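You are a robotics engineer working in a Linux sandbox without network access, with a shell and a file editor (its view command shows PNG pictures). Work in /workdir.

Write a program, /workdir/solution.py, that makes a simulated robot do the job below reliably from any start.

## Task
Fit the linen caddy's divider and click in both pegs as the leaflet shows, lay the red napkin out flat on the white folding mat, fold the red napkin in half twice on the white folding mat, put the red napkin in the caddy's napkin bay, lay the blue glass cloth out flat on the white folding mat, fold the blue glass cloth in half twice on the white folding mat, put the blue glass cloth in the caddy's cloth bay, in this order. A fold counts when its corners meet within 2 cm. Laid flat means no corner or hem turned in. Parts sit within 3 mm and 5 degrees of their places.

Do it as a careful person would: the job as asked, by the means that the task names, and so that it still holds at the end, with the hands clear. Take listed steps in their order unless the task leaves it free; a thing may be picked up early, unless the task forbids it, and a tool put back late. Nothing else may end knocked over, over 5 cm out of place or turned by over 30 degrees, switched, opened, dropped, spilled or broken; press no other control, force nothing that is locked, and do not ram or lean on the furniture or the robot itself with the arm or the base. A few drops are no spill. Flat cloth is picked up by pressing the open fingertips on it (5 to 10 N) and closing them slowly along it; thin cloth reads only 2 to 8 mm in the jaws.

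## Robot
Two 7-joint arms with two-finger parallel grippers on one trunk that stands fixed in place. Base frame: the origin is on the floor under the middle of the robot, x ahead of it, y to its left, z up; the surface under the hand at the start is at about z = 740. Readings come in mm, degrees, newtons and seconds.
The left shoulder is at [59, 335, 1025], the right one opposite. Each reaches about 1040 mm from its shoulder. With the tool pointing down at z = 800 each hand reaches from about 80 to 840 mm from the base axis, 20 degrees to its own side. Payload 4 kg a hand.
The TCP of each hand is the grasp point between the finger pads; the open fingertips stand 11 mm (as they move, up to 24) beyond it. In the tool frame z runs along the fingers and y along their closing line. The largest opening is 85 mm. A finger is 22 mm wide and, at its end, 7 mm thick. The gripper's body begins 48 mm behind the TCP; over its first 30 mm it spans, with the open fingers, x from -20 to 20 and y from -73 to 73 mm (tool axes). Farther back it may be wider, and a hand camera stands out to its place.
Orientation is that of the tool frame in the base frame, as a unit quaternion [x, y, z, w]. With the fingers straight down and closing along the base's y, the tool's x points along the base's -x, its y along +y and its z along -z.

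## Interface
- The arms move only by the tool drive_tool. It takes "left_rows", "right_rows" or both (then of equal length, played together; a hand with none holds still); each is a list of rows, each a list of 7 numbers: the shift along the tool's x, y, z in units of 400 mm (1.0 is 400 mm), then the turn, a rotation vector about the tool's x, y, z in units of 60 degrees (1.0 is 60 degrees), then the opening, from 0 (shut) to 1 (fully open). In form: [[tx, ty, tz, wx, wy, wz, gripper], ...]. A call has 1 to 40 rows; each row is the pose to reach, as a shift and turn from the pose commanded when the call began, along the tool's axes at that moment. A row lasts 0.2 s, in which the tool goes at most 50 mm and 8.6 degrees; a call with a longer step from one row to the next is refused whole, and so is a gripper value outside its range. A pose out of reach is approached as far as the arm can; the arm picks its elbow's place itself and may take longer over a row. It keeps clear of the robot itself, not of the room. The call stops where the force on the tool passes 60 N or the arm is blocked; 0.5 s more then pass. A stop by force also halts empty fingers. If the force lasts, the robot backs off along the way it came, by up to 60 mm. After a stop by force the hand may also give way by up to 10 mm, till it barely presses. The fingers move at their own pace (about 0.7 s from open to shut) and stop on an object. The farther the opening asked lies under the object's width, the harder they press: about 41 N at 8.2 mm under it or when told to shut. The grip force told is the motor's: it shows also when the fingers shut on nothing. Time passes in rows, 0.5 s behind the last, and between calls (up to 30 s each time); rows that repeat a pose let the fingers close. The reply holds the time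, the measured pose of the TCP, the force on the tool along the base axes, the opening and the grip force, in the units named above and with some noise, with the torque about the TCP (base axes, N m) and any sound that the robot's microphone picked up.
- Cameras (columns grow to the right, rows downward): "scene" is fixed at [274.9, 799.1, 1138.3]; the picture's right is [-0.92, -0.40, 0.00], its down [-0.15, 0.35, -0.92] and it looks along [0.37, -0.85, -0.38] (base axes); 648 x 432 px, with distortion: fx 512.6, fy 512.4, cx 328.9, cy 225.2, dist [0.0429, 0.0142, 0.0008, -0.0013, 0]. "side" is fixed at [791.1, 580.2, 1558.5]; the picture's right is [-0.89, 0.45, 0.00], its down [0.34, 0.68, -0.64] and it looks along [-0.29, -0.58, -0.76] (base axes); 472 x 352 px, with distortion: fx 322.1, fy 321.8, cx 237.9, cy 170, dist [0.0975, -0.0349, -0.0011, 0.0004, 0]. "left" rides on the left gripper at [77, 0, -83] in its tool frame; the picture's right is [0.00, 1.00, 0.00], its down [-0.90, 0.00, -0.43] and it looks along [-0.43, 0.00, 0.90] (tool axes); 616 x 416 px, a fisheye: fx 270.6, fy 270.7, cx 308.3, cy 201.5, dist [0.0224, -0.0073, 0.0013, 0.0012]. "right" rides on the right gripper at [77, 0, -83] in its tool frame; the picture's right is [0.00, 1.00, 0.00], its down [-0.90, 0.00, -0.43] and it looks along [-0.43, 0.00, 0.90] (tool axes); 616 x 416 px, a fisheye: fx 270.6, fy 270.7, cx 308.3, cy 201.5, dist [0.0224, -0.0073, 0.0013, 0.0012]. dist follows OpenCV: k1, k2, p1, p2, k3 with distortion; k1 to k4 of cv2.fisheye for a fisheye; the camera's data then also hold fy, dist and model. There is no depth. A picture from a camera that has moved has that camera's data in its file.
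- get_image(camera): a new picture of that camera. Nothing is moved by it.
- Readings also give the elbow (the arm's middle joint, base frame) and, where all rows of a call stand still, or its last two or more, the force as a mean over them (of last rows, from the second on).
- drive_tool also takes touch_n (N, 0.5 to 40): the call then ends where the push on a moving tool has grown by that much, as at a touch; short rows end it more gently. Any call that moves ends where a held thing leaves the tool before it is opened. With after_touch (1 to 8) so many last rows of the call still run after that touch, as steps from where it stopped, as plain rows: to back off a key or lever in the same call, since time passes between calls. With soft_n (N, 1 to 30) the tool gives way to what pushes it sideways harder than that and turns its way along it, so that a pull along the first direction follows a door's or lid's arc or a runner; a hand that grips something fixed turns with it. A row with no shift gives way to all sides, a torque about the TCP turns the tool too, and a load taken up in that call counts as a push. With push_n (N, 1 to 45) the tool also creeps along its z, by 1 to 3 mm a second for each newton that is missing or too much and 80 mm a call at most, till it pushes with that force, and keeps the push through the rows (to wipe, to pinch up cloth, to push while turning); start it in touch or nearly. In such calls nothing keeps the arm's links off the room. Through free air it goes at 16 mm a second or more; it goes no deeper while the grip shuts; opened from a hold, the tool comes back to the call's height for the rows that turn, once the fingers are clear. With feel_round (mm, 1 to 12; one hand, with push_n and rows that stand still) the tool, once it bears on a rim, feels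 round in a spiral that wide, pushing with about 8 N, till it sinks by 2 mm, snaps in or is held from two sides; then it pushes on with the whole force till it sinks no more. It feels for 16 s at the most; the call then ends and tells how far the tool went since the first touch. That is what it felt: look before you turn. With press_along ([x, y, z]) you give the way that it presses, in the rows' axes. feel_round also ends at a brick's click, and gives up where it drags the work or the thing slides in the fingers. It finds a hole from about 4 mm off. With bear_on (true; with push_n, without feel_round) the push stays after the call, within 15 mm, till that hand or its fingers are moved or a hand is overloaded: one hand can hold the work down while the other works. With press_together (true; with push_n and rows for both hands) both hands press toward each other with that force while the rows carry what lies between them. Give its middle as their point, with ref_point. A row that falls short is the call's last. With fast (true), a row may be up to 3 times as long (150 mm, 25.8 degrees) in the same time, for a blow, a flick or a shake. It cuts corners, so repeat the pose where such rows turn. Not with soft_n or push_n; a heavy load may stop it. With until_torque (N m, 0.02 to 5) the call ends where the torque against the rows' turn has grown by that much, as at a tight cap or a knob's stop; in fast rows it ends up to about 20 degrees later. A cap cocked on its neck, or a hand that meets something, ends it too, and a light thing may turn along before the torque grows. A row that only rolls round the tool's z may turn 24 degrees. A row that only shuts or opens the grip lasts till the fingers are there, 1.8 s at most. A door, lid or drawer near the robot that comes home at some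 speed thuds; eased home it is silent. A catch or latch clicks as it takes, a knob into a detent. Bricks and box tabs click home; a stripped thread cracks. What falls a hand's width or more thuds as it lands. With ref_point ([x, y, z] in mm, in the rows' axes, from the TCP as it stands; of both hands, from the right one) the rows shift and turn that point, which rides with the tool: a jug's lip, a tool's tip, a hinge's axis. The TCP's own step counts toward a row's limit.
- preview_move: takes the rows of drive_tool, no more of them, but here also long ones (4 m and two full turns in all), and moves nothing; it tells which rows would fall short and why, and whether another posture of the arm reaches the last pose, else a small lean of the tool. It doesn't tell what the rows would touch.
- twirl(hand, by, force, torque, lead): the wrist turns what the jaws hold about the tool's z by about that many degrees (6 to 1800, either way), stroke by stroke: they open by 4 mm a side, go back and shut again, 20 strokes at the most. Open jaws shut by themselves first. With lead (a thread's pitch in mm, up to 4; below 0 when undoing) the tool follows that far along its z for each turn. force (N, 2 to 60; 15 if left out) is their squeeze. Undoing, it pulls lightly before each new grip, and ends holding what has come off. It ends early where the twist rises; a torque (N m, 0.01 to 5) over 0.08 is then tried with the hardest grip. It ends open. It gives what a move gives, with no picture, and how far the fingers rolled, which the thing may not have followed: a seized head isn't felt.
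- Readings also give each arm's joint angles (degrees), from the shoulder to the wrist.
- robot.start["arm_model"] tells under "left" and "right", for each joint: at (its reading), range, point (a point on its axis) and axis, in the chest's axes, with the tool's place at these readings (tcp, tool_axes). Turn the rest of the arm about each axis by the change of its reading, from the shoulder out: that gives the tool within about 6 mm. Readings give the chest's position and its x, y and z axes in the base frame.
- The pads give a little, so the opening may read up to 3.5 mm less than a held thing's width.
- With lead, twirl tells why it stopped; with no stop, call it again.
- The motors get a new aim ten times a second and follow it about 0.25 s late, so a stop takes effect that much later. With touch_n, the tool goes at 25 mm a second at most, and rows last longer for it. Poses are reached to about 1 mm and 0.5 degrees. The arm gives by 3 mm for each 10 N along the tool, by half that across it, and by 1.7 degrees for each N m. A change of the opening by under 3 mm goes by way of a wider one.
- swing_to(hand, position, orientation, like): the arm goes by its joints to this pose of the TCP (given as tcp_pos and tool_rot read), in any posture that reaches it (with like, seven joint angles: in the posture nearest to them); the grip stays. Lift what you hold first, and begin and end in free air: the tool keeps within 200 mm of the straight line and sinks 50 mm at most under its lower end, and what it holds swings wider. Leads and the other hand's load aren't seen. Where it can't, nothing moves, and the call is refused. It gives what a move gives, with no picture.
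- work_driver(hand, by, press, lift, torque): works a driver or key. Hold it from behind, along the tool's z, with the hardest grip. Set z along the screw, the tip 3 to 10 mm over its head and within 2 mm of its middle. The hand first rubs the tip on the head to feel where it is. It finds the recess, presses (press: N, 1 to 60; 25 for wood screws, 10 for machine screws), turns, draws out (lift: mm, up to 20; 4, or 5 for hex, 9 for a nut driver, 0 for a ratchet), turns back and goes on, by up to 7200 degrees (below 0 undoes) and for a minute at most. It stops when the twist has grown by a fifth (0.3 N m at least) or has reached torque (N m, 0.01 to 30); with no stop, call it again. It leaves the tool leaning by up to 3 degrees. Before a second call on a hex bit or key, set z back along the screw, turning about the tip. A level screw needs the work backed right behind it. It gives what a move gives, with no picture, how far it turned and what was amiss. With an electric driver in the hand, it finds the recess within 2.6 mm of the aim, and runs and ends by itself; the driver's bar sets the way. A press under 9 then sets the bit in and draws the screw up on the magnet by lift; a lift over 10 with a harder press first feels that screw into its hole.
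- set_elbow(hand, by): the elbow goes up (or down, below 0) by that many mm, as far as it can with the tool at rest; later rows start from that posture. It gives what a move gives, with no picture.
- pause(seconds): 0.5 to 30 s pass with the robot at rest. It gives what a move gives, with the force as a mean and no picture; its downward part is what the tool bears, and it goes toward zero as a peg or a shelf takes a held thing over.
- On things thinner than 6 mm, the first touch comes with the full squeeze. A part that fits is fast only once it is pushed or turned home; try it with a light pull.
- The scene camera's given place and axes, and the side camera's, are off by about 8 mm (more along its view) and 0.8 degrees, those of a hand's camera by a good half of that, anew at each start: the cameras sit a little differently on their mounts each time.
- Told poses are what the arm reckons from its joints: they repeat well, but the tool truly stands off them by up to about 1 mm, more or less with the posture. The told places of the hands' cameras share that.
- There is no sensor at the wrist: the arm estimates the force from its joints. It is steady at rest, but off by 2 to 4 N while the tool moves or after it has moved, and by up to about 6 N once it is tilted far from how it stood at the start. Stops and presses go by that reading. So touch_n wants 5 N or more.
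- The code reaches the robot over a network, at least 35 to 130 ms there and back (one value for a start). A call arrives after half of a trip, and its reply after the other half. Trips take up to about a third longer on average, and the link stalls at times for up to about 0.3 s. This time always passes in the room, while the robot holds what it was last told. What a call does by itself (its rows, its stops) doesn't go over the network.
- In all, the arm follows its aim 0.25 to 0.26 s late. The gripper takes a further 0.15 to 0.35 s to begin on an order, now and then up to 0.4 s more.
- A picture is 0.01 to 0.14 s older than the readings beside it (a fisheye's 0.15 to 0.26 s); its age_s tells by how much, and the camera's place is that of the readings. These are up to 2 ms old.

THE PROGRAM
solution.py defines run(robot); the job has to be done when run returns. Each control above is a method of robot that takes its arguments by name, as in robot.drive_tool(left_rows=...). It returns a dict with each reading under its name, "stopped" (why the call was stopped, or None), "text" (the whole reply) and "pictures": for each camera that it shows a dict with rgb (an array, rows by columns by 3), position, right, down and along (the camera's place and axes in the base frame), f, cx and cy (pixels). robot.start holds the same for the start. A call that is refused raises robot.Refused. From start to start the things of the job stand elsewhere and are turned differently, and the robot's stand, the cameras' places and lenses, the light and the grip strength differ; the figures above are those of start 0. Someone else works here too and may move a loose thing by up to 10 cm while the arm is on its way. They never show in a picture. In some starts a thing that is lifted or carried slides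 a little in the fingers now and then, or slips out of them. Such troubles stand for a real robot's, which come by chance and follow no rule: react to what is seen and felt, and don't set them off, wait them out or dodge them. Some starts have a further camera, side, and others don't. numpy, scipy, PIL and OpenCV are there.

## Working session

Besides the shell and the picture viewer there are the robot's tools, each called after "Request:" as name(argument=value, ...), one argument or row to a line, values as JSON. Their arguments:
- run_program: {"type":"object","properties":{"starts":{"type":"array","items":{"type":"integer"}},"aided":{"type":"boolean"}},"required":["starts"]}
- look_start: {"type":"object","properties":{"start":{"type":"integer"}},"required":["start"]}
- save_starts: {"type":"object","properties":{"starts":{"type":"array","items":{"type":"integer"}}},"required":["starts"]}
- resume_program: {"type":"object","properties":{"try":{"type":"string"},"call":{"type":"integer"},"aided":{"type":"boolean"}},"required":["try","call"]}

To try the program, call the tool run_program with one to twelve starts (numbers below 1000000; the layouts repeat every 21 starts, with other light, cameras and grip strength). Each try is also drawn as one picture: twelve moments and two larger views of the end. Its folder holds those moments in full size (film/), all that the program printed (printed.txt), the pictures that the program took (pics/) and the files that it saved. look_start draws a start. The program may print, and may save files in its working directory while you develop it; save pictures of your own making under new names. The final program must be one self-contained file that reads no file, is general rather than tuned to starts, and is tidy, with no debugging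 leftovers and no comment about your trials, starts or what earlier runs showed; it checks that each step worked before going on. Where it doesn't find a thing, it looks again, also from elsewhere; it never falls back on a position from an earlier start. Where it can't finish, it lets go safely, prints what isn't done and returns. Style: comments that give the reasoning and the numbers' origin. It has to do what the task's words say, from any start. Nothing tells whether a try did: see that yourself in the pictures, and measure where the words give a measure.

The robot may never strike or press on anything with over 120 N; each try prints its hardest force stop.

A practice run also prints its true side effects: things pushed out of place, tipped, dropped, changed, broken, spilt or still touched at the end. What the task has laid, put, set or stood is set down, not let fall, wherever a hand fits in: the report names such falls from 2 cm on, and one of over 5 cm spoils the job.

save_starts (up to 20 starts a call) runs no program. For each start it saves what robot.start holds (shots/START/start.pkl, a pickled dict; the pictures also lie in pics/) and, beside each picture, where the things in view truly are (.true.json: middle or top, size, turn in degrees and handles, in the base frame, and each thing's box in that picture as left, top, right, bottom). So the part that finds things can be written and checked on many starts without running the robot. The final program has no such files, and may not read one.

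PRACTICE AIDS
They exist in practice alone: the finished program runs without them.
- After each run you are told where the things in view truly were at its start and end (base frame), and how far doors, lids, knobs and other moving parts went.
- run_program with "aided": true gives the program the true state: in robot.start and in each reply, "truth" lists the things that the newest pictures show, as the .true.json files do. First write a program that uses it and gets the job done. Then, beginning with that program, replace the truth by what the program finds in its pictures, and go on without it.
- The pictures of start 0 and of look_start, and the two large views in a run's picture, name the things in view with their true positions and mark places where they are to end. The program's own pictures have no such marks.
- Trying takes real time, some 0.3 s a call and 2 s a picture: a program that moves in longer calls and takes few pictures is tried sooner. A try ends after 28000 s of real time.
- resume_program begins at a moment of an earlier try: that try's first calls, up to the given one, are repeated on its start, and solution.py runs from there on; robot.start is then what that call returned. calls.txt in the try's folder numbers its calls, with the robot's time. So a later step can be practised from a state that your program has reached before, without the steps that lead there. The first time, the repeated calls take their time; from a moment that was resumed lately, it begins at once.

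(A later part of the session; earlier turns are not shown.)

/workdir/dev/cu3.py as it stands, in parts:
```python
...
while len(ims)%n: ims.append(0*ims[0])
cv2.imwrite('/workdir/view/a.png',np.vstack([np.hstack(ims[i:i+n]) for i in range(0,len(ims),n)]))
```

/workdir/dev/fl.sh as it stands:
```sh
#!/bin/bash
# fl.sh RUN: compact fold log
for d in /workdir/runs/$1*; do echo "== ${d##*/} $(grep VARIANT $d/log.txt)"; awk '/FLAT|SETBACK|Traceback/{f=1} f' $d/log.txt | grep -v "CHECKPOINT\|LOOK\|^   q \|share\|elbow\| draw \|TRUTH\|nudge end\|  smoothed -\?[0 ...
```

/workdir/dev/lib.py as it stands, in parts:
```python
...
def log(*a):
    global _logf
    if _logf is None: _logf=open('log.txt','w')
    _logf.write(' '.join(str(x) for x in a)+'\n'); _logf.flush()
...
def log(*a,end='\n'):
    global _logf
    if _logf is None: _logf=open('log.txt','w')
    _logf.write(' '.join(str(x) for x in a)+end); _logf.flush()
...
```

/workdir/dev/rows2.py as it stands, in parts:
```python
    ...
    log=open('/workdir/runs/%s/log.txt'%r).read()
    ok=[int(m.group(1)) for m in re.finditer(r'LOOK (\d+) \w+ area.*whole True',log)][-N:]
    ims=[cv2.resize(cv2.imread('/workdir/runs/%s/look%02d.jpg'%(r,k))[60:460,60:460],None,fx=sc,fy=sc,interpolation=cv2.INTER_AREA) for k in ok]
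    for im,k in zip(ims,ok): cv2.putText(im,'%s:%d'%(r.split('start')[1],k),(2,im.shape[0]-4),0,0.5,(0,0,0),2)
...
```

```bash
cd /workdir; dev/fl.sh 080 125 | grep -v "^mount\|^smoothed t\|^laid\|^left behind"
```

```text
== 080_start3801 VARIANT stow
FLAT t193
pinched [('r','W40','lean-3',2.0),('l','W40','lean0',2.0)]
(left the tool,going on)
ONCE t=236 l(21 in 12 z 9/1) r(4 in -4 z 8/5) top 15
overs [[2,6],[19,-0]]
nudged [[19,0]] -> [[15,5,-1],[-1,1,-1],[0,0,0],[0,0,0]]
ONCE t=250 l(6 in 7 z 8/1) r(5 in -3 z 7/5) top 16
overs [[3,5],[5,-0]]
pinched [('l','W50','lean0',2.4)]
pinched [('r','W40','lean0',2.8)]
TWICE t=298 3d 38 L2-4 [[-1,5],[-5,4],[-22,-26]] z [3,5,12,13] top 23
overs [[-4,1]]
5/6 5/7 9/7 6/6 12/8 16/6   
TWICE t=320 3d 29 L2-4 [[4,11],[4,25],[-20,9]] z [1,1,7,12] top 19
overs [[3,19]]
4/5 7/9 8/6 7/8 12/9 16/7   
TWICE t=344 3d 40 L2-4 [[6,11],[4,40],[-17,26]] z [1,1,3,8] top 19
overs [[6,33]]
nudged [[30,0]] -> [[27,-12,2],[17,-4,-1],[0,0,0],[29,-11,5]]
TWICE t=360 3d 28 L2-4 [[10,-6],[16,13],[-6,-3]] z [1,0,5,13] top 23
overs [[13,8]]
pinched [('l','W46','lean0',3.2)]
hanging t391 3d 36 L2-4 [[3,-9],[8,-25],[17,-26]] z [60,49,49,78]
free t399 3d 31 L2-4 [[17,1],[31,-2],[7,-16]] z [6,5,10,15]
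STOWED t=411 3d 31 L2-4 [[17,-1],[31,2],[7,16]] z [6,5,10,15] top 31 in bay [-106.  -74.] [49. 90.]
IN BAY askew -4 t411 3d 31 L2-4 [[17,0],[31,-4],[6,-16]] z [6,5,10,15]
2/6 6/6 7/7 6/8 11/7   
SETTLED t432 3d 58 L2-4 [[29,1],[55,16],[35,18]] z [3,3,11,18]
STOWED t=438 3d 58 L2-4 [[29,-3],[54,-19],[34,-20]] z [3,3,11,18] top 55 in bay [-88. -99.] [83. 74.]
ALLDONE
== 080_start3825 VARIANT stow_crease
FLAT t219
pinched [('r','W40','lean0',2.1),('l','W40','lean0',1.6)]
ONCE t=264 l(-6 in 8 z 10/1) r(-11 in 2 z 19/2) top 19
overs [[-0,4],[-0,-1]]
drawn t276 l(-6 in 6 z 10/1) r(-2 in 4 z 20/1)
drawn t290 l(10 in 9 z 10/1) r(-2 in 4 z 20/1)
ONCE t=296 l(10 in 9 z 10/1) r(-2 in 4 z 20/1) top 20
overs [[5,4],[7,-1]]
pinched [('l','W50','lean0',2.1)]
pinched [('r','W40','lean0',2.3)]
TWICE t=352 3d 34 L2-4 [[-11,14],[-11,2],[-26,-12]] z [1,11,7,20] top 30
overs [[1,5]]
1/4 5/9 5/7 6/9 4/8 6/9 5/8   
TWICE t=375 3d 30 L2-4 [[-14,22],[-10,8],[-13,27]] z [1,4,2,5] top 28
overs [[-0,18]]
1/6 4/7 4/6 7/9 5/10 7/10 7/9 4/7   
TWICE t=398 3d 37 L2-4 [[-13,26],[-10,18],[-8,36]] z [1,2,1,3] top 26
overs [[-3,24]]
nudged [[21,0]] -> [[22,10,6],[-1,1,0],[0,0,1],[0,1,1]]
TWICE t=408 3d 29 L2-4 [[-14,25],[-10,17],[1,13]] z [1,3,2,9] top 26
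overs [[3,14]]
nudged [[11,0]] -> [[8,3,1],[0,0,0],[0,-1,0],[1,0,-1]]
TWICE t=418 3d 29 L2-4 [[-15,25],[-10,16],[4,5]] z [1,3,1,10] top 26
overs [[6,15]]
PREVIEW left hand would fall short: row 9,10,11 (row 9: joint 5,7 at its end (1 is at the shoulder); short by 54.0 mm and 0.0
pinched [('r','W50','lean0',3.2)]
hanging t467 3d 45 L2-4 [[-5,-12],[-9,-2],[-37,-7]] z [46,61,59,70]
free t474 3d 30 L2-4 [[-21,1],[-14,7],[-21,20]] z [5,6,2,14]
STOWED t=492 3d 30 L2-4 [[1,21],[7,14],[20,21]] z [5,6,2,14] top 39 in bay [-85. -71.] [99. 95.]
IN BAY askew 18 t492 3d 30 L2-4 [[-20,7],[-11,11],[-14,25]] z [5,6,2,14]
-2/3 3/1 1/-3 3/4 7/7   
SETTLED t514 3d 31 L2-4 [[-18,14],[-10,12],[-7,30]] z [4,4,2,9]
STOWED t=520 3d 31 L2-4 [[8,21],[8,13],[26,16]] z [4,4,2,9] top 37 in bay [-84. -70.] [103.  95.]
ALLDONE
== 080_start3851 VARIANT stow_crease
FLAT t184
pinched [('r','W40','lean-4',2.0),('l','W40','lean0',2.0)]
ONCE t=225 l(5 in 5 z 2/1) r(-5 in -2 z 3/5) top 15
overs [[-3,1],[1,-1]]
drawn t241 l(15 in 3 z 1/1) r(10 in 2 z 1/1)
drawn t256 l(21 in 4 z 1/1) r(10 in 2 z 1/1)
ONCE t=263 l(21 in 4 z 1/1) r(10 in 2 z 1/1) top 17
overs [[8,0],[16,-1]]
pinched [('l','W50','lean0',2.3)]
pinched [('r','W40','lean0',2.3)]
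SHORT [('left hand out of reach,approached as far as the arm can','row 6 (row 6: the arm would meet the other arm; short by 1
travel: a pose is out of reach
swing refused it found no way there; nothing moved
TWICE t=318 3d 41 L2-4 [[-3,5],[-8,-8],[-18,-31]] z [1,1,20,12] top 23
overs [[-0,-5]]
1/2 0/0 4/7 4/7 8/6 9/9 13/6   
TWICE t=343 3d 23 L2-4 [[2,7],[7,9],[-8,-8]] z [1,1,16,15] top 24
overs [[11,1]]
2/1 3/5 6/5 5/8 12/7 18/8   
TWICE t=367 3d 25 L2-4 [[6,11],[11,18],[-9,5]] z [1,0,14,14] top 24
overs [[14,10]]
nudged [[0,11]] -> [[0,8,3],[0,0,1],[0,0,0],[0,8,1]]
TWICE t=382 3d 28 L2-4 [[6,11],[3,18],[-17,5]] z [1,1,17,15] top 24
overs [[9,10]]
pinched [('l','W50','lean0',3.2)]
hanging t412 3d 55 L2-4 [[5,5],[20,23],[31,21]] z [33,41,40,73]
free t419 3d 42 L2-4 [[-8,27],[-4,27],[-35,20]] z [4,3,14,14]
STOWED t=430 3d 42 L2-4 [[-27,8],[-27,4],[-20,35]] z [4,3,14,14] top 42 in bay [-75. -69.] [85. 91.]
IN BAY askew -5 t430 3d 42 L2-4 [[-6,28],[-2,27],[-33,23]] z [4,3,14,14]
3/6 7/7 7/11 12/7 18/7   
SHORT [('left hand out of reach,approached as far as the arm can','row 8 (row 8: joint 4 at its end (1 is at the shoulder); s
SETTLED t454 3d 39 L2-4 [[-6,27],[6,32],[-28,25]] z [4,3,12,14]
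STOWED t=461 3d 39 L2-4 [[-26,8],[-32,-3],[-23,30]] z [4,3,12,14] top 42 in bay [-81. -70.] [81. 85.]
ALLDONE
== 080_start3865 VARIANT stow
FLAT t322
pinched [('l','W40','lean-3',2.0),('r','W40','lean-3',0.0)]
pinched [('r','W49','lean-3',2.0)]
ONCE t=388 l(-4 in -14 z 1/1) r(29 in 31 z 5/1) top 20
overs [[3,17],[22,-1]]
nudged [[0,-13],[22,-13]] -> [[13,-15,-2],[-1,-11,0],[0,0,1],[0,0,0]]
ONCE t=402 l(-3 in -3 z 1/2) r(16 in 16 z 3/1) top 18
overs [[5,5],[10,-0]]
nudged [[10,0]] -> [[7,-3,1],[-1,-1,0],[0,0,-1],[-1,0,0]]
ONCE t=417 l(-2 in -2 z 1/1) r(8 in 13 z 4/1) top 17
overs [[5,3],[3,-0]]
pinched [('l','W50','lean0',2.3)]
pinched [('r','W40','lean-4',2.7)]
TWICE t=474 3d 44 L2-4 [[-4,2],[-12,1],[-30,-31]] z [3,1,7,10] top 28
overs [[-5,2]]
3/8 3/6 6/6 11/6 20/4   
TWICE t=499 3d 43 L2-4 [[-4,2],[-3,6],[-29,-28]] z [2,1,12,10] top 27
overs [[-3,3]]
1/7 0/6 7/8 6/9 7/8 5/9 2/9   
TWICE t=524 3d 23 L2-4 [[-4,1],[8,12],[-10,-2]] z [1,1,12,14] top 23
overs [[5,9]]
drawn t540 3d 22 L2-4 [[-4,1],[11,12],[0,-5]] z [1,0,12,15]
TWICE t=547 3d 22 L2-4 [[-4,1],[11,12],[0,-5]] z [1,0,12,15] top 24
overs [[10,10]]
pinched [('r','W46','lean0',2.7)]
hanging t581 3d 47 L2-4 [[4,13],[13,24],[26,33]] z [54,52,47,76]
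free t589 3d 25 L2-4 [[-1,7],[-1,20],[-17,1]] z [4,3,9,14]
STOWED t=602 3d 25 L2-4 [[-7,-1],[-20,-1],[-1,-17]] z [4,3,9,14] top 31 in bay [-77. -98.] [89. 65.]
IN BAY askew 7 t602 3d 25 L2-4 [[0,7],[1,20],[-17,3]] z [4,3,9,14]
1/7 5/8 5/7 10/8 14/10   
SETTLED t625 3d 34 L2-4 [[2,8],[9,28],[-9,0]] z [3,3,5,13]
STOWED t=632 3d 34 L2-4 [[-8,1],[-29,6],[1,-9]] z [3,3,5,13] top 33 in bay [-85. -94.] [88. 65.]
ALLDONE
== 080_start3899 VARIANT stow
FLAT t265
pinched [('r','W40','lean0',2.0),('l','W40','lean0',1.6)]
ONCE t=308 l(-6 in 7 z 7/2) r(-9 in -1 z 16/1) top 16
overs [[-2,8],[-1,0]]
drawn t324 l(-2 in 5 z 5/1) r(4 in -1 z 8/1)
drawn t336 l(4 in 6 z 4/1) r(4 in -1 z 8/1)
ONCE t=342 l(4 in 6 z 4/1) r(4 in -1 z 8/1) top 14
overs [[3,5],[3,-1]]
pinched [('l','W50','lean0',2.7)]
pinched [('r','W40','lean-8',3.1)]
TWICE t=390 3d 39 L2-4 [[-8,4],[-31,-19],[-21,-12]] z [1,10,15,8] top 28
overs [[-4,-2]]
3/6 4/8 5/8 6/8 7/8 6/8 7/9   
TWICE t=414 3d 33 L2-4 [[-6,4],[-10,8],[-19,24]] z [1,7,15,13] top 25
overs [[-4,19]]
4/6 6/7 7/8 6/8 6/8 6/9 7/9 5/7   
TWICE t=439 3d 35 L2-4 [[-6,5],[-7,13],[-17,30]] z [1,4,12,6] top 23
overs [[-4,23]]
nudged [[20,0]] -> [[16,0,7],[0,0,0],[1,-1,1],[11,2,7]]
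TWICE t=456 3d 25 L2-4 [[-5,4],[-9,2],[-17,14]] z [1,5,19,13] top 22
overs [[-4,10]]
drawn t470 3d 21 L2-4 [[-5,4],[1,6],[-6,14]] z [1,4,14,15]
TWICE t=476 3d 21 L2-4 [[-5,4],[1,6],[-6,14]] z [1,4,14,15] top 24
overs [[2,11]]
pinched [('l','W46','lean0',5.5)]
hanging t508 3d 46 L2-4 [[9,-27],[10,-45],[11,-30]] z [40,41,46,41]
free t516 3d 31 L2-4 [[7,-2],[20,-15],[12,1]] z [3,5,21,13]
STOWED t=526 3d 31 L2-4 [[7,2],[20,15],[12,-1]] z [3,5,21,13] top 35 in bay [-95. -87.] [55. 82.]
IN BAY askew -5 t526 3d 31 L2-4 [[7,-3],[19,-17],[12,0]] z [3,5,21,13]
3/6 5/8 11/10 14/12   
SETTLED t548 3d 30 L2-4 [[8,0],[24,-10],[17,8]] z [3,3,17,11]
STOWED t=554 3d 30 L2-4 [[8,-1],[25,8],[16,-9]] z [3,3,17,11] top 23 in bay [-95. -93.] [63. 79.]
ALLDONE
== 080_start3925 VARIANT stow_crease
SETBACK too many tries have failed
== 080_start3931 VARIANT stow_crease
FLAT t253
pinched [('r','W40','lean-7',2.0),('l','W40','lean-7',2.0)]
ONCE t=310 l(-6 in 10 z 16/3) r(-7 in -17 z 18/1) top 18
overs [[-2,14],[-1,-0]]
nudged [[0,9],[0,9]] -> [[5,5,-3],[2,-1,0],[0,0,0],[-5,6,2]]
ONCE t=324 l(-11 in 4 z 18/3) r(-4 in -11 z 15/1) top 18
overs [[2,8],[-1,2]]
drawn t336 l(-11 in 4 z 18/3) r(4 in -9 z 13/1)
drawn t351 l(3 in 8 z 18/4) r(4 in -14 z 6/1)
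ONCE t=356 l(3 in 8 z 18/4) r(4 in -14 z 6/1) top 18
overs [[8,7],[4,-0]]
PREVIEW left hand would fall short: row 5 (row 5: the arm would meet the robot's body; short by 9.0 mm and 3.0 degrees; anoth
pinched [('r','W50','lean-3',2.0)]
ONCE t=432 l(7 in 1 z 16/9) r(12 in -11 z 2/1) top 16
overs [[15,2],[3,1]]
nudged [[-15,0]] -> [[-10,-2,5],[-1,0,0],[0,0,0],[0,0,0]]
ONCE t=444 l(7 in 1 z 16/9) r(3 in -13 z 7/1) top 18
overs [[7,7],[3,1]]
drawn t454 3d 307 L2-4 [[13,4],[-291,10],[-294,0]] z [1,6,17,9]
ONCE t=459 l(10 in 3 z 17/9) r(4 in -13 z 6/1) top 18
overs [[7,6],[6,1]]
SHORT [('left hand out of reach,approached as far as the arm can','row 22 (row 22: the arm would meet the other arm; short by
travel: a pose is out of reach
SHORT [('right hand out of reach,approached as far as the arm can','row 3 (row 3: joint 4 at its end (1 is at the shoulder); 
swing refused it found no way there; nothing moved
swing refused it found no way there; nothing moved
swing refused it found no way there; nothing moved
The blue cloth needs doing again: the arms would not reach.
SETBACK too many tries have failed
== 080_start3955 VARIANT stow
FLAT t212
pinched [('r','W40','lean0',1.6),('l','W40','lean0',2.0)]
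(left the tool,going on)
ONCE t=258 l(-10 in 5 z 8/1) r(-17 in -1 z 6/7) top 14
overs [[-1,2],[-0,0]]
drawn t274 l(3 in 4 z 12/1) r(2 in 1 z 6/3)
drawn t286 l(13 in 6 z 9/1) r(2 in 1 z 6/3)
ONCE t=291 l(13 in 6 z 9/1) r(2 in 1 z 6/3) top 14
overs [[4,1],[12,0]]
pinched [('r','W50','lean0',1.6)]
pinched [('l','W40','lean0',2.4)]
TWICE t=337 3d 196 L2-4 [[-4,1],[-18,-3],[-157,-117]] z [3,6,5,13] top 31
overs [[0,-2]]
2/5 3/6 3/8 7/6 8/10 7/7 9/9 6/8   
TWICE t=361 3d 204 L2-4 [[4,8],[5,10],[-157,-114]] z [1,4,5,4] top 29
overs [[8,6]]
4/6 7/9 8/8 6/7 7/6 8/10 6/9 8/7   
TWICE t=385 3d 204 L2-4 [[8,11],[8,16],[-152,-111]] z [1,3,3,1] top 30
overs [[10,13]]
nudged [[10,0]] -> [[0,0,0],[0,0,0],[11,-4,-1],[1,0,0]]
TWICE t=401 3d 201 L2-4 [[8,10],[12,5],[-152,-111]] z [1,3,2,1] top 30
overs [[12,8]]
pinched [('r','W46','lean0',2.4)]
hanging t436 3d 203 L2-4 [[34,40],[17,26],[0,-10]] z [47,33,35,227]
free t444 3d 194 L2-4 [[41,-35],[39,-26],[-134,-113]] z [5,22,10,14]
STOWED t=462 3d 194 L2-4 [[-41,-35],[-39,-26],[134,-113]] z [5,22,10,14] top 39 in bay [-99. -95.] [97. 68.]
IN BAY askew 6 t462 3d 194 L2-4 [[44,-31],[41,-22],[-123,-125]] z [5,22,10,14]
1/-1 1/-0 3/4 7/6   
SETTLED t483 3d 198 L2-4 [[43,-31],[41,-19],[-127,-124]] z [5,22,18,12]
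STOWED t=489 3d 198 L2-4 [[-40,-35],[-39,-23],[138,-111]] z [5,22,18,12] top 36 in bay [-98. -95.] [98. 69.]
ALLDONE
== 080_start3979 VARIANT stow
FLAT t229
pinched [('r','W40','lean0',2.4),('l','W40','lean7',2.4)]
ONCE t=270 l(-5 in 17 z 3/4) r(-3 in -6 z 1/2) top 14
overs [[-3,5],[-4,3]]
drawn t284 l(-5 in 16 z 3/3) r(5 in -3 z 2/1)
drawn t295 l(3 in 17 z 2/5) r(5 in -3 z 2/1)
ONCE t=301 l(3 in 17 z 2/5) r(5 in -3 z 2/1) top 14
overs [[4,3],[5,2]]
pinched [('l','W50','lean0',2.7)]
pinched [('r','W40','lean-7',2.7)]
TWICE t=349 3d 33 L2-4 [[-3,6],[-14,-7],[-5,-25]] z [1,2,15,13] top 34
overs [[-7,-1]]
4/4 5/7 6/9 7/8 8/8 8/8 9/8   
SHORT [('left hand out of reach,approached as far as the arm can','row 8 (row 8: joint 4 at its end (1 is at the shoulder); s
TWICE t=374 3d 15 L2-4 [[-2,8],[-5,3],[8,3]] z [1,2,12,12] top 25
overs [[3,1]]
3/3 6/7 7/9 8/8 6/10 9/8 12/6   
TWICE t=399 3d 18 L2-4 [[0,8],[-2,6],[7,13]] z [1,3,9,11] top 24
overs [[3,7]]
drawn t410 3d 18 L2-4 [[0,8],[1,4],[10,11]] z [1,3,9,11]
TWICE t=415 3d 18 L2-4 [[0,8],[1,4],[10,11]] z [1,3,9,11] top 24
overs [[6,4]]
pinched [('l','W46','lean0',4.4)]
hanging t446 3d 27 L2-4 [[13,-8],[-3,-23],[0,-26]] z [44,39,54,50]
free t455 3d 18 L2-4 [[-1,0],[8,-14],[13,-11]] z [11,20,12,15]
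STOWED t=468 3d 18 L2-4 [[-1,0],[8,14],[13,11]] z [11,20,12,15] top 34 in bay [-112.  -99.] [49. 85.]
The blue cloth needs doing again: it has not come down inside its bay.
SETBACK too many tries have failed
== 080_start4003 VARIANT stow_crease
FLAT t260
pinched [('l','W40','lean0',1.6),('r','W40','lean0',0.0)]
pinched [('r','W49','lean0',1.6)]
ONCE t=316 l(-15 in -8 z 1/8) r(0 in 11 z 7/2) top 16
overs [[1,7],[0,-0]]
drawn t335 l(-7 in -6 z 3/6) r(3 in 7 z 5/1)
drawn t347 l(-7 in -6 z 3/6) r(12 in 11 z 7/1)
ONCE t=353 l(-7 in -6 z 3/6) r(12 in 11 z 7/1) top 15
overs [[2,6],[10,-0]]
pinched [('l','W50','lean0',2.0)]
pinched [('r','W40','lean0',2.4)]
TWICE t=405 3d 45 L2-4 [[1,-4],[-23,-6],[-22,-39]] z [5,4,8,11] top 28
overs [[-5,0]]
3/7 4/7 5/7 5/5 5/8 9/8 9/8   
TWICE t=431 3d 14 L2-4 [[2,-3],[7,6],[-5,3]] z [1,1,1,8] top 23
overs [[3,11]]
3/6 3/7 5/6 8/8 7/10 3/9 5/6   
TWICE t=457 3d 39 L2-4 [[8,-2],[17,24],[13,36]] z [1,1,1,6] top 29
overs [[23,38]]
nudged [[35,-20]] -> [[3,-1,0],[0,0,0],[0,0,0],[30,-13,4]]
TWICE t=473 3d 26 L2-4 [[8,-2],[16,21],[0,6]] z [1,1,1,10] top 27
overs [[16,19]]
nudged [[16,-13]] -> [[12,-9,0],[1,-1,0],[0,0,0],[12,-8,1]]
TWICE t=487 3d 23 L2-4 [[7,-3],[7,9],[-8,-6]] z [1,1,1,11] top 27
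overs [[8,7]]
pinched [('l','W50','lean0',2.4)]
hanging t521 3d 23 L2-4 [[4,-4],[-5,-14],[-11,-15]] z [50,50,42,63]
free t528 3d 35 L2-4 [[0,29],[15,32],[-6,30]] z [3,3,3,12]
STOWED t=538 3d 35 L2-4 [[29,0],[32,-15],[30,6]] z [3,3,3,12] top 43 in bay [-88. -71.] [69. 85.]
IN BAY askew 2 t538 3d 35 L2-4 [[1,29],[16,31],[-5,30]] z [3,3,3,12]
-16/3 -9/3 -2/2 3/6 6/7 8/9   
SETTLED t564 3d 71 L2-4 [[4,27],[27,2],[-3,44]] z [3,3,3,51]
STOWED t=573 3d 58 L2-4 [[18,-20],[-33,-30],[18,-3]] z [3,3,3,12] top 69 in bay [-95. -67.] [112.  95.]
The red cloth needs doing again: it has not come down inside its bay.
SETBACK too many tries have failed
== 080_start4027 VARIANT stow_crease
FLAT t230
pinched [('l','W40','lean0',2.5),('r','W40','lean0',2.2)]
ONCE t=286 l(-27 in 4 z 20/1) r(-11 in 15 z 3/8) top 30
overs [[-1,5],[-8,-1]]
drawn t309 l(3 in 5 z 18/1) r(-14 in 9 z 3/8)
drawn t328 l(-1 in 6 z 18/1) r(12 in 12 z 3/8)
ONCE t=333 l(-1 in 6 z 18/1) r(12 in 12 z 3/8) top 23
overs [[4,5],[1,-1]]
pinched [('l','W50','lean0',2.5)]
pinched [('r','W40','lean0',2.5)]
TWICE t=400 3d 29 L2-4 [[-6,-3],[1,-10],[-7,-25]] z [1,18,22,14] top 30
overs [[-1,-1]]
3/1 4/6 7/7 9/9 11/8 17/7   
TWICE t=422 3d 138 L2-4 [[3,6],[14,-1],[-93,-88]] z [1,13,18,29] top 33
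overs [[11,2]]
5/7 4/7 3/7 6/9 4/8 8/6 5/10   
TWICE t=444 3d 79 L2-4 [[5,8],[19,4],[-39,-49]] z [1,10,16,17] top 21
overs [[15,4]]
nudged [[0,-12]] -> [[-1,-9,2],[0,-9,-2],[0,0,0],[1,-1,1]]
TWICE t=455 3d 79 L2-4 [[4,7],[10,5],[-48,-49]] z [1,11,18,15] top 20
overs [[8,6]]
PREVIEW left hand would fall short: row 8,9,10,11 (row 8: joint 5,7 at its end (1 is at the shoulder); short by 49.0 mm and 0
PREVIEW right hand would fall short: row 9,10,11 (row 9: joint 4 at its end (1 is at the shoulder); short by 36.0 mm and 181.
pinched [('l','W50','lean-4',4.0)]
hanging t520 3d 80 L2-4 [[6,-45],[24,-38],[-2,-64]] z [40,53,68,88]
free t527 3d 90 L2-4 [[-13,57],[-32,84],[-37,72]] z [3,17,10,5]
SHORT [('left hand out of reach,approached as far as the arm can','row 14 (row 14: joint 6,7 at its end (1 is at the shoulder
SHORT [('left hand out of reach,approached as far as the arm can','row 1 (row 1: joint 6,7 at its end (1 is at the shoulder);
travel: a pose is out of reach
STOWED t=556 3d 90 L2-4 [[57,13],[84,32],[72,37]] z [3,17,10,5] top 50 in bay [-70. -78.] [89. 93.]
IN BAY askew 7 t556 3d 90 L2-4 [[-6,58],[-22,87],[-28,76]] z [3,17,10,5]
2/5 5/5 6/7 7/8 9/8 14/7   
SHORT [('right hand out of reach,approached as far as the arm can','row 8 (row 8: joint 4 at its end (1 is at the shoulder); 
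SETTLED t581 3d 90 L2-4 [[1,65],[-12,88],[-17,86]] z [3,8,17,7]
STOWED t=587 3d 90 L2-4 [[65,7],[86,22],[83,27]] z [3,8,17,7] top 43 in bay [-68. -79.] [95. 81.]
ALLDONE
== 080_start4037 VARIANT stow
FLAT t289
pinched [('l','W40','lean0',2.1),('r','W40','lean-3',2.1)]
ONCE t=343 l(-16 in -0 z 17/1) r(7 in 6 z 15/1) top 17
overs [[-1,4],[-0,6]]
nudged [[0,7],[0,7]] -> [[0,0,0],[0,0,0],[1,0,0],[-3,5,1]]
ONCE t=357 l(-19 in -5 z 18/1) r(8 in 6 z 15/1) top 18
overs [[-1,8],[1,5]]
drawn t368 l(-10 in -2 z 17/1) r(11 in 3 z 15/1)
drawn t378 l(-10 in -3 z 17/1) r(15 in 3 z 14/0)
ONCE t=382 l(-10 in -3 z 17/1) r(15 in 3 z 14/0) top 17
overs [[-1,6],[8,4]]
pinched [('r','W50','lean0',2.5)]
pinched [('l','W40','lean-35',2.1)]
TWICE t=452 3d 46 L2-4 [[3,-17],[-1,-9],[-19,-42]] z [1,15,13,6] top 32
overs [[-2,-2]]
2/6 4/7 4/8 6/8 3/8 10/8 6/7   
(left the tool,going on)
The red cloth needs doing again: the red cloth is not to be seen.
SETBACK too many tries have failed
```

```bash
cd /workdir; for r in 073 074 075 076; do for d in runs/$r*; do if grep -q "TWICE t=" $d/log.txt; then echo "== ${d##*/} $(grep VARIANT $d/log.txt | cut -c1-60)"; grep "SPREAD\|overs \[\[[^]]*\]\]$" $d/log.txt | grep -v " draw \| push \|held t\|hanging\|down t\|free t\|STOWED\|IN BAY" | sed 's/sides \[[^]]*\] //; s/SPREAD //; s/xy [0-9]* //; s/, /,/g; s/^ *//; s/L2-4 //; s/ top.*//; s/\.0//g; s/ t=\?[0-9]* 3d//' | tr '\n' '|' | cut -c1-420; echo; fi; done; done; sed -n '/def fold_twice/,$p' src_v15/85_fold.py | tail -32; grep -n "second=" dev/e7[456].py dev/devhead.py | tail -5 | cut -c1-220
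```

```text
== 073_start2633 
laid 14 [[-3,7],[7,4],[2,3]] z [1,1,10,11]|TWICE 17 [[-2,7],[14,9],[11,8]] z [1,1,5,9]|drawn 17 [[-2,7],[14,9],[11,8]] z [1,1,5,9]|TWICE 17 [[-2,7],[14,9],[11,8]] z [1,1,5,9]|TWICE 30 [[-3,6],[12,10],[18,19]] z [1,2,1,16]|

== 074_start2793 
laid 41 [[-3,2],[-2,-1],[-18,-35]] z [1,5,10,11]|TWICE 33 [[-2,3],[1,1],[-9,-27]] z [1,3,9,15]|overs [[1,-3]]|drawn 25 [[0,6],[7,10],[-2,-12]] z [1,2,9,16]|TWICE 25 [[0,6],[7,10],[-2,-12]] z [1,2,9,16]|overs [[6,5]]|

== 074_start2838 
laid 37 [[-14,-1],[-6,-5],[-28,-23]] z [1,12,9,6]|TWICE 22 [[-13,1],[1,-1],[-16,-14]] z [1,8,7,8]|overs [[2,2]]|drawn 17 [[-10,8],[7,8],[-7,-2]] z [1,6,7,10]|TWICE 17 [[-10,8],[7,8],[-7,-2]] z [1,6,7,10]|overs [[8,10]]|

== 074_start2860 
laid 35 [[0,-5],[-23,-14],[-23,-26]] z [1,2,12,6]|TWICE 24 [[0,-5],[-13,-2],[-16,-17]] z [1,2,8,6]|overs [[-1,1]]|drawn 12 [[3,-5],[4,3],[7,-7]] z [1,1,5,8]|TWICE 12 [[3,-5],[4,3],[7,-7]] z [1,1,5,8]|overs [[6,5]]|

== 074_start2974 
laid 31 [[10,1],[-5,-4],[-16,-15]] z [1,5,5,9]|TWICE 24 [[10,1],[-3,-3],[-11,-11]] z [1,5,5,8]|overs [[9,-8]]|drawn 23 [[10,3],[-4,1],[-11,-7]] z [1,5,4,8]|TWICE 23 [[10,3],[-4,1],[-11,-7]] z [1,5,4,8]|overs [[9,-6]]|

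== 074_start2998 
laid 48 [[-11,3],[-15,-7],[-44,-18]] z [1,5,7,10]|TWICE 36 [[-11,3],[-14,-7],[-34,-7]] z [1,4,7,12]|overs [[0,-1]]|drawn 21 [[-7,3],[-4,-3],[-18,4]] z [1,1,5,12]|TWICE 21 [[-7,3],[-4,-3],[-18,4]] z [1,1,5,12]|overs [[1,1]]|

== 075_start3092 
laid 44 [[-8,1],[-27,-10],[-25,-34]] z [3,3,23,17]|TWICE 29 [[-6,2],[-16,-4],[-13,-22]] z [3,4,10,16]|overs [[-1,-5]]|drawn 20 [[-1,3],[-10,-1],[-8,-10]] z [2,3,9,17]|TWICE 20 [[-1,3],[-10,-1],[-8,-10]] z [2,3,9,17]|overs [[1,-3]]|swept 18 [[0,4],[-10,0],[-9,-4]] z [2,4,9,17]|TWICE 18 [[0,4],[-10,0],[-9,-4]] z [2,4,9,17]|TWICE 38 [[-1,24],[-13,25],[-26,25]] z [1,2,7,14]|drawn 41 [[1,30],[-9,33],[-22,32]] z [1,3,9,13]

== 075_start3109 
laid 43 [[-6,16],[-30,-9],[-24,-23]] z [11,9,19,15]|TWICE 41 [[-6,16],[-20,2],[-20,-22]] z [8,7,7,8]|overs [[0,5]]|drawn 40 [[-3,15],[-15,0],[-7,-24]] z [6,6,8,13]|TWICE 40 [[-3,15],[-15,0],[-7,-24]] z [6,6,8,13]|overs [[0,5]]|swept 37 [[-2,15],[-11,6],[-8,-21]] z [7,6,11,10]|TWICE 37 [[-2,15],[-11,6],[-8,-21]] z [7,6,11,10]|TWICE 26 [[4,25],[-13,12],[-16,12]] z [5,1,8,8]|drawn 27 [[5,26],[-7,18],[-7,20]] z [4,1,10,1

== 075_start3166 
smoothed 295 [[-6,-1],[-295,-5],[-294,-12]] z [1,3,13,1]|drawn 295 [[-8,5],[-295,-5],[-294,-12]] z [1,3,13,1]|drawn 296 [[-8,5],[-296,0],[-294,-12]] z [1,3,11,1]|laid 58 [[-7,3],[-18,-11],[-36,-43]] z [1,3,6,17]|TWICE 54 [[-7,4],[-12,-11],[-34,-39]] z [1,2,5,18]|overs [[1,-1]]|drawn 51 [[2,7],[0,-7],[-28,-32]] z [1,2,4,14]|TWICE 51 [[2,7],[0,-7],[-28,-32]] z [1,2,4,14]|overs [[2,2]]|swept 50 [[2,6],[1,-7],[-28,-32]] 

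== 075_start3175 
laid 39 [[1,0],[-17,-9],[-25,-29]] z [1,4,5,9]|TWICE 26 [[1,0],[-13,-5],[-2,-25]] z [1,5,4,8]|overs [[0,-0]]|drawn 22 [[0,5],[-9,6],[5,-11]] z [1,5,4,7]|TWICE 22 [[0,5],[-9,6],[5,-11]] z [1,5,4,7]|overs [[6,5]]|swept 25 [[1,6],[-8,6],[12,-9]] z [1,4,4,8]|TWICE 25 [[1,6],[-8,6],[12,-9]] z [1,4,4,8]|TWICE 37 [[0,11],[-3,13],[-12,34]] z [1,3,1,8]|TWICE 43 [[23,-3],[25,-8],[12,33]] z [2,1,1,4]|TWICE 43 [[13,-10],[8,-36],

== 075_start3195 
laid 193 [[-7,-1],[-20,-20],[-146,-123]] z [1,2,11,29]|TWICE 193 [[-7,-1],[-13,-15],[-146,-123]] z [1,1,3,29]|overs [[0,-1]]|drawn 189 [[2,3],[4,-8],[-136,-124]] z [1,1,5,22]|TWICE 189 [[2,3],[4,-8],[-136,-124]] z [1,1,5,22]|overs [[4,4]]|swept 188 [[3,3],[4,-7],[-134,-124]] z [1,1,5,21]|TWICE 188 [[3,3],[4,-7],[-134,-124]] z [1,1,5,21]|TWICE 183 [[18,-10],[24,-26],[-122,-124]] z [1,1,4,32]|drawn 181 [[17,-8],[26,-15

== 075_start3230 
smoothed 280 [[4,8],[-269,25],[-276,-4]] z [1,1,0,3]|drawn 279 [[3,7],[-269,15],[-276,-3]] z [1,1,1,2]|laid 49 [[1,5],[-8,-15],[-14,-38]] z [1,1,28,20]|TWICE 37 [[2,6],[5,-5],[-4,-28]] z [1,1,15,15]|overs [[1,-2]]|drawn 33 [[2,9],[11,-1],[2,-21]] z [1,1,15,15]|TWICE 33 [[2,9],[11,-1],[2,-21]] z [1,1,15,15]|overs [[7,0]]|swept 27 [[2,9],[14,-1],[4,-16]] z [1,1,11,12]|TWICE 27 [[2,9],[14,-1],[4,-16]] z [1,1,11,12]|TWIC

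== 075_start3269 
laid 90 [[-23,37],[-17,6],[-74,10]] z [1,1,5,51]|TWICE 59 [[-23,37],[-13,5],[-38,45]] z [1,1,5,1]|overs [[8,2]]|drawn 66 [[-23,37],[-13,6],[-40,52]] z [1,1,6,1]|TWICE 66 [[-23,37],[-13,6],[-40,52]] z [1,1,6,1]|overs [[7,9]]|swept 66 [[-23,37],[-14,6],[-40,53]] z [1,1,6,1]|TWICE 66 [[-23,37],[-14,6],[-40,53]] z [1,1,6,1]|TWICE 85 [[-26,38],[-19,16],[-59,61]] z [1,1,6,1]|drawn 81 [[-26,38],[-16,15],[-51,63]] z [1,1,6,1

== 075_start3295 
smoothed 296 [[5,-1],[-279,-1],[-291,5]] z [1,1,2,4]|drawn 295 [[4,3],[-279,-1],[-291,5]] z [1,1,2,4]|drawn 295 [[4,3],[-279,6],[-291,4]] z [1,1,1,4]|laid 41 [[2,1],[-22,-24],[-17,-35]] z [1,1,4,4]|TWICE 41 [[2,1],[-12,-16],[-10,-38]] z [1,1,18,6]|overs [[-2,-2]]|drawn 24 [[2,2],[-3,-9],[4,-21]] z [1,1,18,6]|TWICE 24 [[2,2],[-3,-9],[4,-21]] z [1,1,18,6]|overs [[3,-1]]|swept 19 [[1,2],[1,-5],[5,-16]] z [1,1,17,7]|TWIC

== 076_start3342 
laid 36 [[-8,7],[0,-6],[-23,-22]] z [1,5,18,17]|TWICE 36 [[-8,7],[0,-6],[-23,-22]] z [1,5,18,17]|IRONED2 36 [[-10,7],[0,-5],[-24,-21]] z [1,5,16,17]|TWICE 36 [[-10,7],[0,-5],[-24,-21]] z [1,5,16,17]|STROKED 43 [[7,19],[32,28],[10,32]] z [1,0,2,8]|TWICE 211 [[7,8],[19,-84],[-173,-103]] z [1,1,10,3]|smoothed 213 [[8,9],[19,-84],[-173,-103]] z [1,1,10,3]|TWICE 213 [[8,9],[19,-84],[-173,-103]] z [1,1,10,3]|overs [[-1,-5]

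== 076_start3364 
laid 39 [[-1,-1],[-17,-34],[-9,-31]] z [8,9,15,14]|TWICE 39 [[-1,-1],[-17,-34],[-9,-31]] z [8,9,15,14]|STROKED 35 [[-6,-3],[-2,-19],[-2,15]] z [6,4,11,1]|TWICE 35 [[-6,-3],[-2,-19],[-2,15]] z [6,4,11,1]|IRONED2 37 [[-5,-3],[-1,-18],[-4,17]] z [6,4,12,1]|TWICE 37 [[-5,-3],[-1,-18],[-4,17]] z [6,4,12,1]|STROKED12 35 [[-5,-5],[12,-10],[5,23]] z [3,2,12,1]|TWICE 35 [[-5,-5],[12,-10],[5,23]] z [3,2,12,1]|overs [[11,23]]|T

== 076_start3410 
laid 34 [[-1,-3],[-18,-17],[-16,-27]] z [1,3,13,14]|TWICE 34 [[-1,-3],[-18,-17],[-16,-27]] z [1,3,13,14]|IRONED2 32 [[-2,-5],[-17,-18],[-17,-25]] z [2,3,13,11]|TWICE 32 [[-2,-5],[-17,-18],[-17,-25]] z [2,3,13,11]|STROKED 12 [[-2,-3],[1,-4],[3,-8]] z [1,2,12,10]|TWICE 12 [[-2,-3],[1,-4],[3,-8]] z [1,2,12,10]|smoothed 21 [[-2,-3],[3,0],[-2,17]] z [1,2,6,7]|TWICE 21 [[-2,-3],[3,0],[-2,17]] z [1,2,6,7]|overs [[1,15]]|TWI

== 076_start3433 
laid 34 [[-5,2],[-23,-25],[-23,-23]] z [6,7,11,14]|TWICE 34 [[-5,2],[-23,-25],[-23,-23]] z [6,7,11,14]|IRONED2 34 [[-5,1],[-23,-25],[-29,-1]] z [6,7,11,7]|TWICE 34 [[-5,1],[-23,-25],[-29,-1]] z [6,7,11,7]|STROKED 25 [[-5,2],[-9,-10],[-6,15]] z [2,2,8,5]|TWICE 25 [[-5,2],[-9,-10],[-6,15]] z [2,2,8,5]|smoothed 24 [[-5,3],[-5,-7],[-6,16]] z [1,2,8,1]|TWICE 24 [[-5,3],[-5,-7],[-6,16]] z [1,2,8,1]|overs [[-1,13]]|TWICE 22

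def fold_twice(bench, colour, outline):
    """Returns the folded cloth's outline and the ways of its open corner."""
    first, second = fold_ways(bench, outline)
    bases = [(corner_of(outline, ways), ways) for ways in ((first, second), (first, -second))]
    fold(bench, colour, outline, first, second, False)
    for attempt in range(3):
        turn_down(bench, bases[attempt > 0:], 2)
        stack(bench, 'smoothed')  #DEV
        outline, apart = align(bench, colour, bases)
        checkpoint(bench, 'once')  #DEV
        if apart > 25 or outline.area > 0.6 * CLOTH_SIDES[colour].prod():
            raise Setback("the corners of the first fold don't meet")
        second = second_way(bench, outline, first)[1]
        ways = second, first
        base = corner_of(outline, ways)
        if fold(bench, colour, outline, second, first, True, 9 * attempt):
            break
    else:
        raise Setback('the fingers catch only one layer')
    turn_down(bench, [(base, ways)], 4)
    outline, (over,) = overhangs(bench, colour, [(base, ways)], 'TWICE')
    if np.any(over > (13, 9)):
        nudge(bench, [(at(base - 30 * sum(ways), MAT_TOP + 3), -((over - 2) * (over > (13, 9))) @ np.array(ways))], ways[0], P['drawF'])
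        outline, (over,) = overhangs(bench, colour, [(base, ways)], 'TWICE')
    if np.any(over < 4):
        draw_out(bench, colour, base, ways, over < 4)
        outline, (over,) = overhangs(bench, colour, [(base, ways)], 'TWICE')
    return outline, ways
dev/devhead.py:140:P.update(short=2,first=(20,40,2.2),second=[(20,41,3.6),(22,42,3.6)],level1=5,level2=9,stow='hem',stowW=42,stowalong=22,stowdrop=4.5)
dev/devhead.py:186:P.update(first=(20,40,10,2.2),second=[(22,41,7,3.3),(18,42,8,3.6)],stand1=23,stand2=17,level1=6,level2=9,press=12,press2=15,trial=1,peels=1,closed=1,until=330)
dev/devhead.py:225:P.update(first=((32,32),(17,17),4),second=((32,40),(16,30),0),give=8,pitch=20,level1=5,level2=8,prefer=30,aligns=2,closeups=True,press2=12)
dev/devhead.py:226:P.update(first=((32,32),(17,17),(3,3)),second=((32,40),(17,30),(-4,0)),aligns=3,drawF=5,stowW=38,closeups=False)
dev/devhead.py:239:P.update(first=(((40, 3.2), (40, 3.2)), (6, 6), (-10, 2)), second=(((50, 4.5), (40, 3)), (4, 1), (-11, -4)), stop=6, mid=0.46, stowgrip=(50,7,5), sweep_pitch=-3)
```

```bash
cd /workdir; python3 - <<'E'
import glob,re,cv2,numpy as np
ims=[]
for d in sorted(glob.glob('runs/080*'))+sorted(glob.glob('runs/077*')):
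    L=open(d+'/log.txt').read()
    if 'TWICE t=' not in L: continue
    n=int(re.findall(r'LOOK (\d+)',L[:L.index('TWICE t=')])[-1]); import pickle
    im=cv2.imread(d+'/look%02d.jpg'%n); h,w=im.shape[:2]; c=im[h//2-115:h//2+115,w//2-115:w//2+115]; c=cv2.resize(c,(345,345),interpolation=cv2.INTER_CUBIC); cv2.putText(c,d[-4:],(3,14),0,0.5,(0,0,0)); ims.append(c)
ims=ims[:12]
while len(ims)%4: ims.append(ims[0]*0)
cv2.imwrite('view/a.png',np.vstack([np.hstack(ims[k:k+4]) for k in range(0,len(ims),4)]))
E
```

```text
(no output)
```

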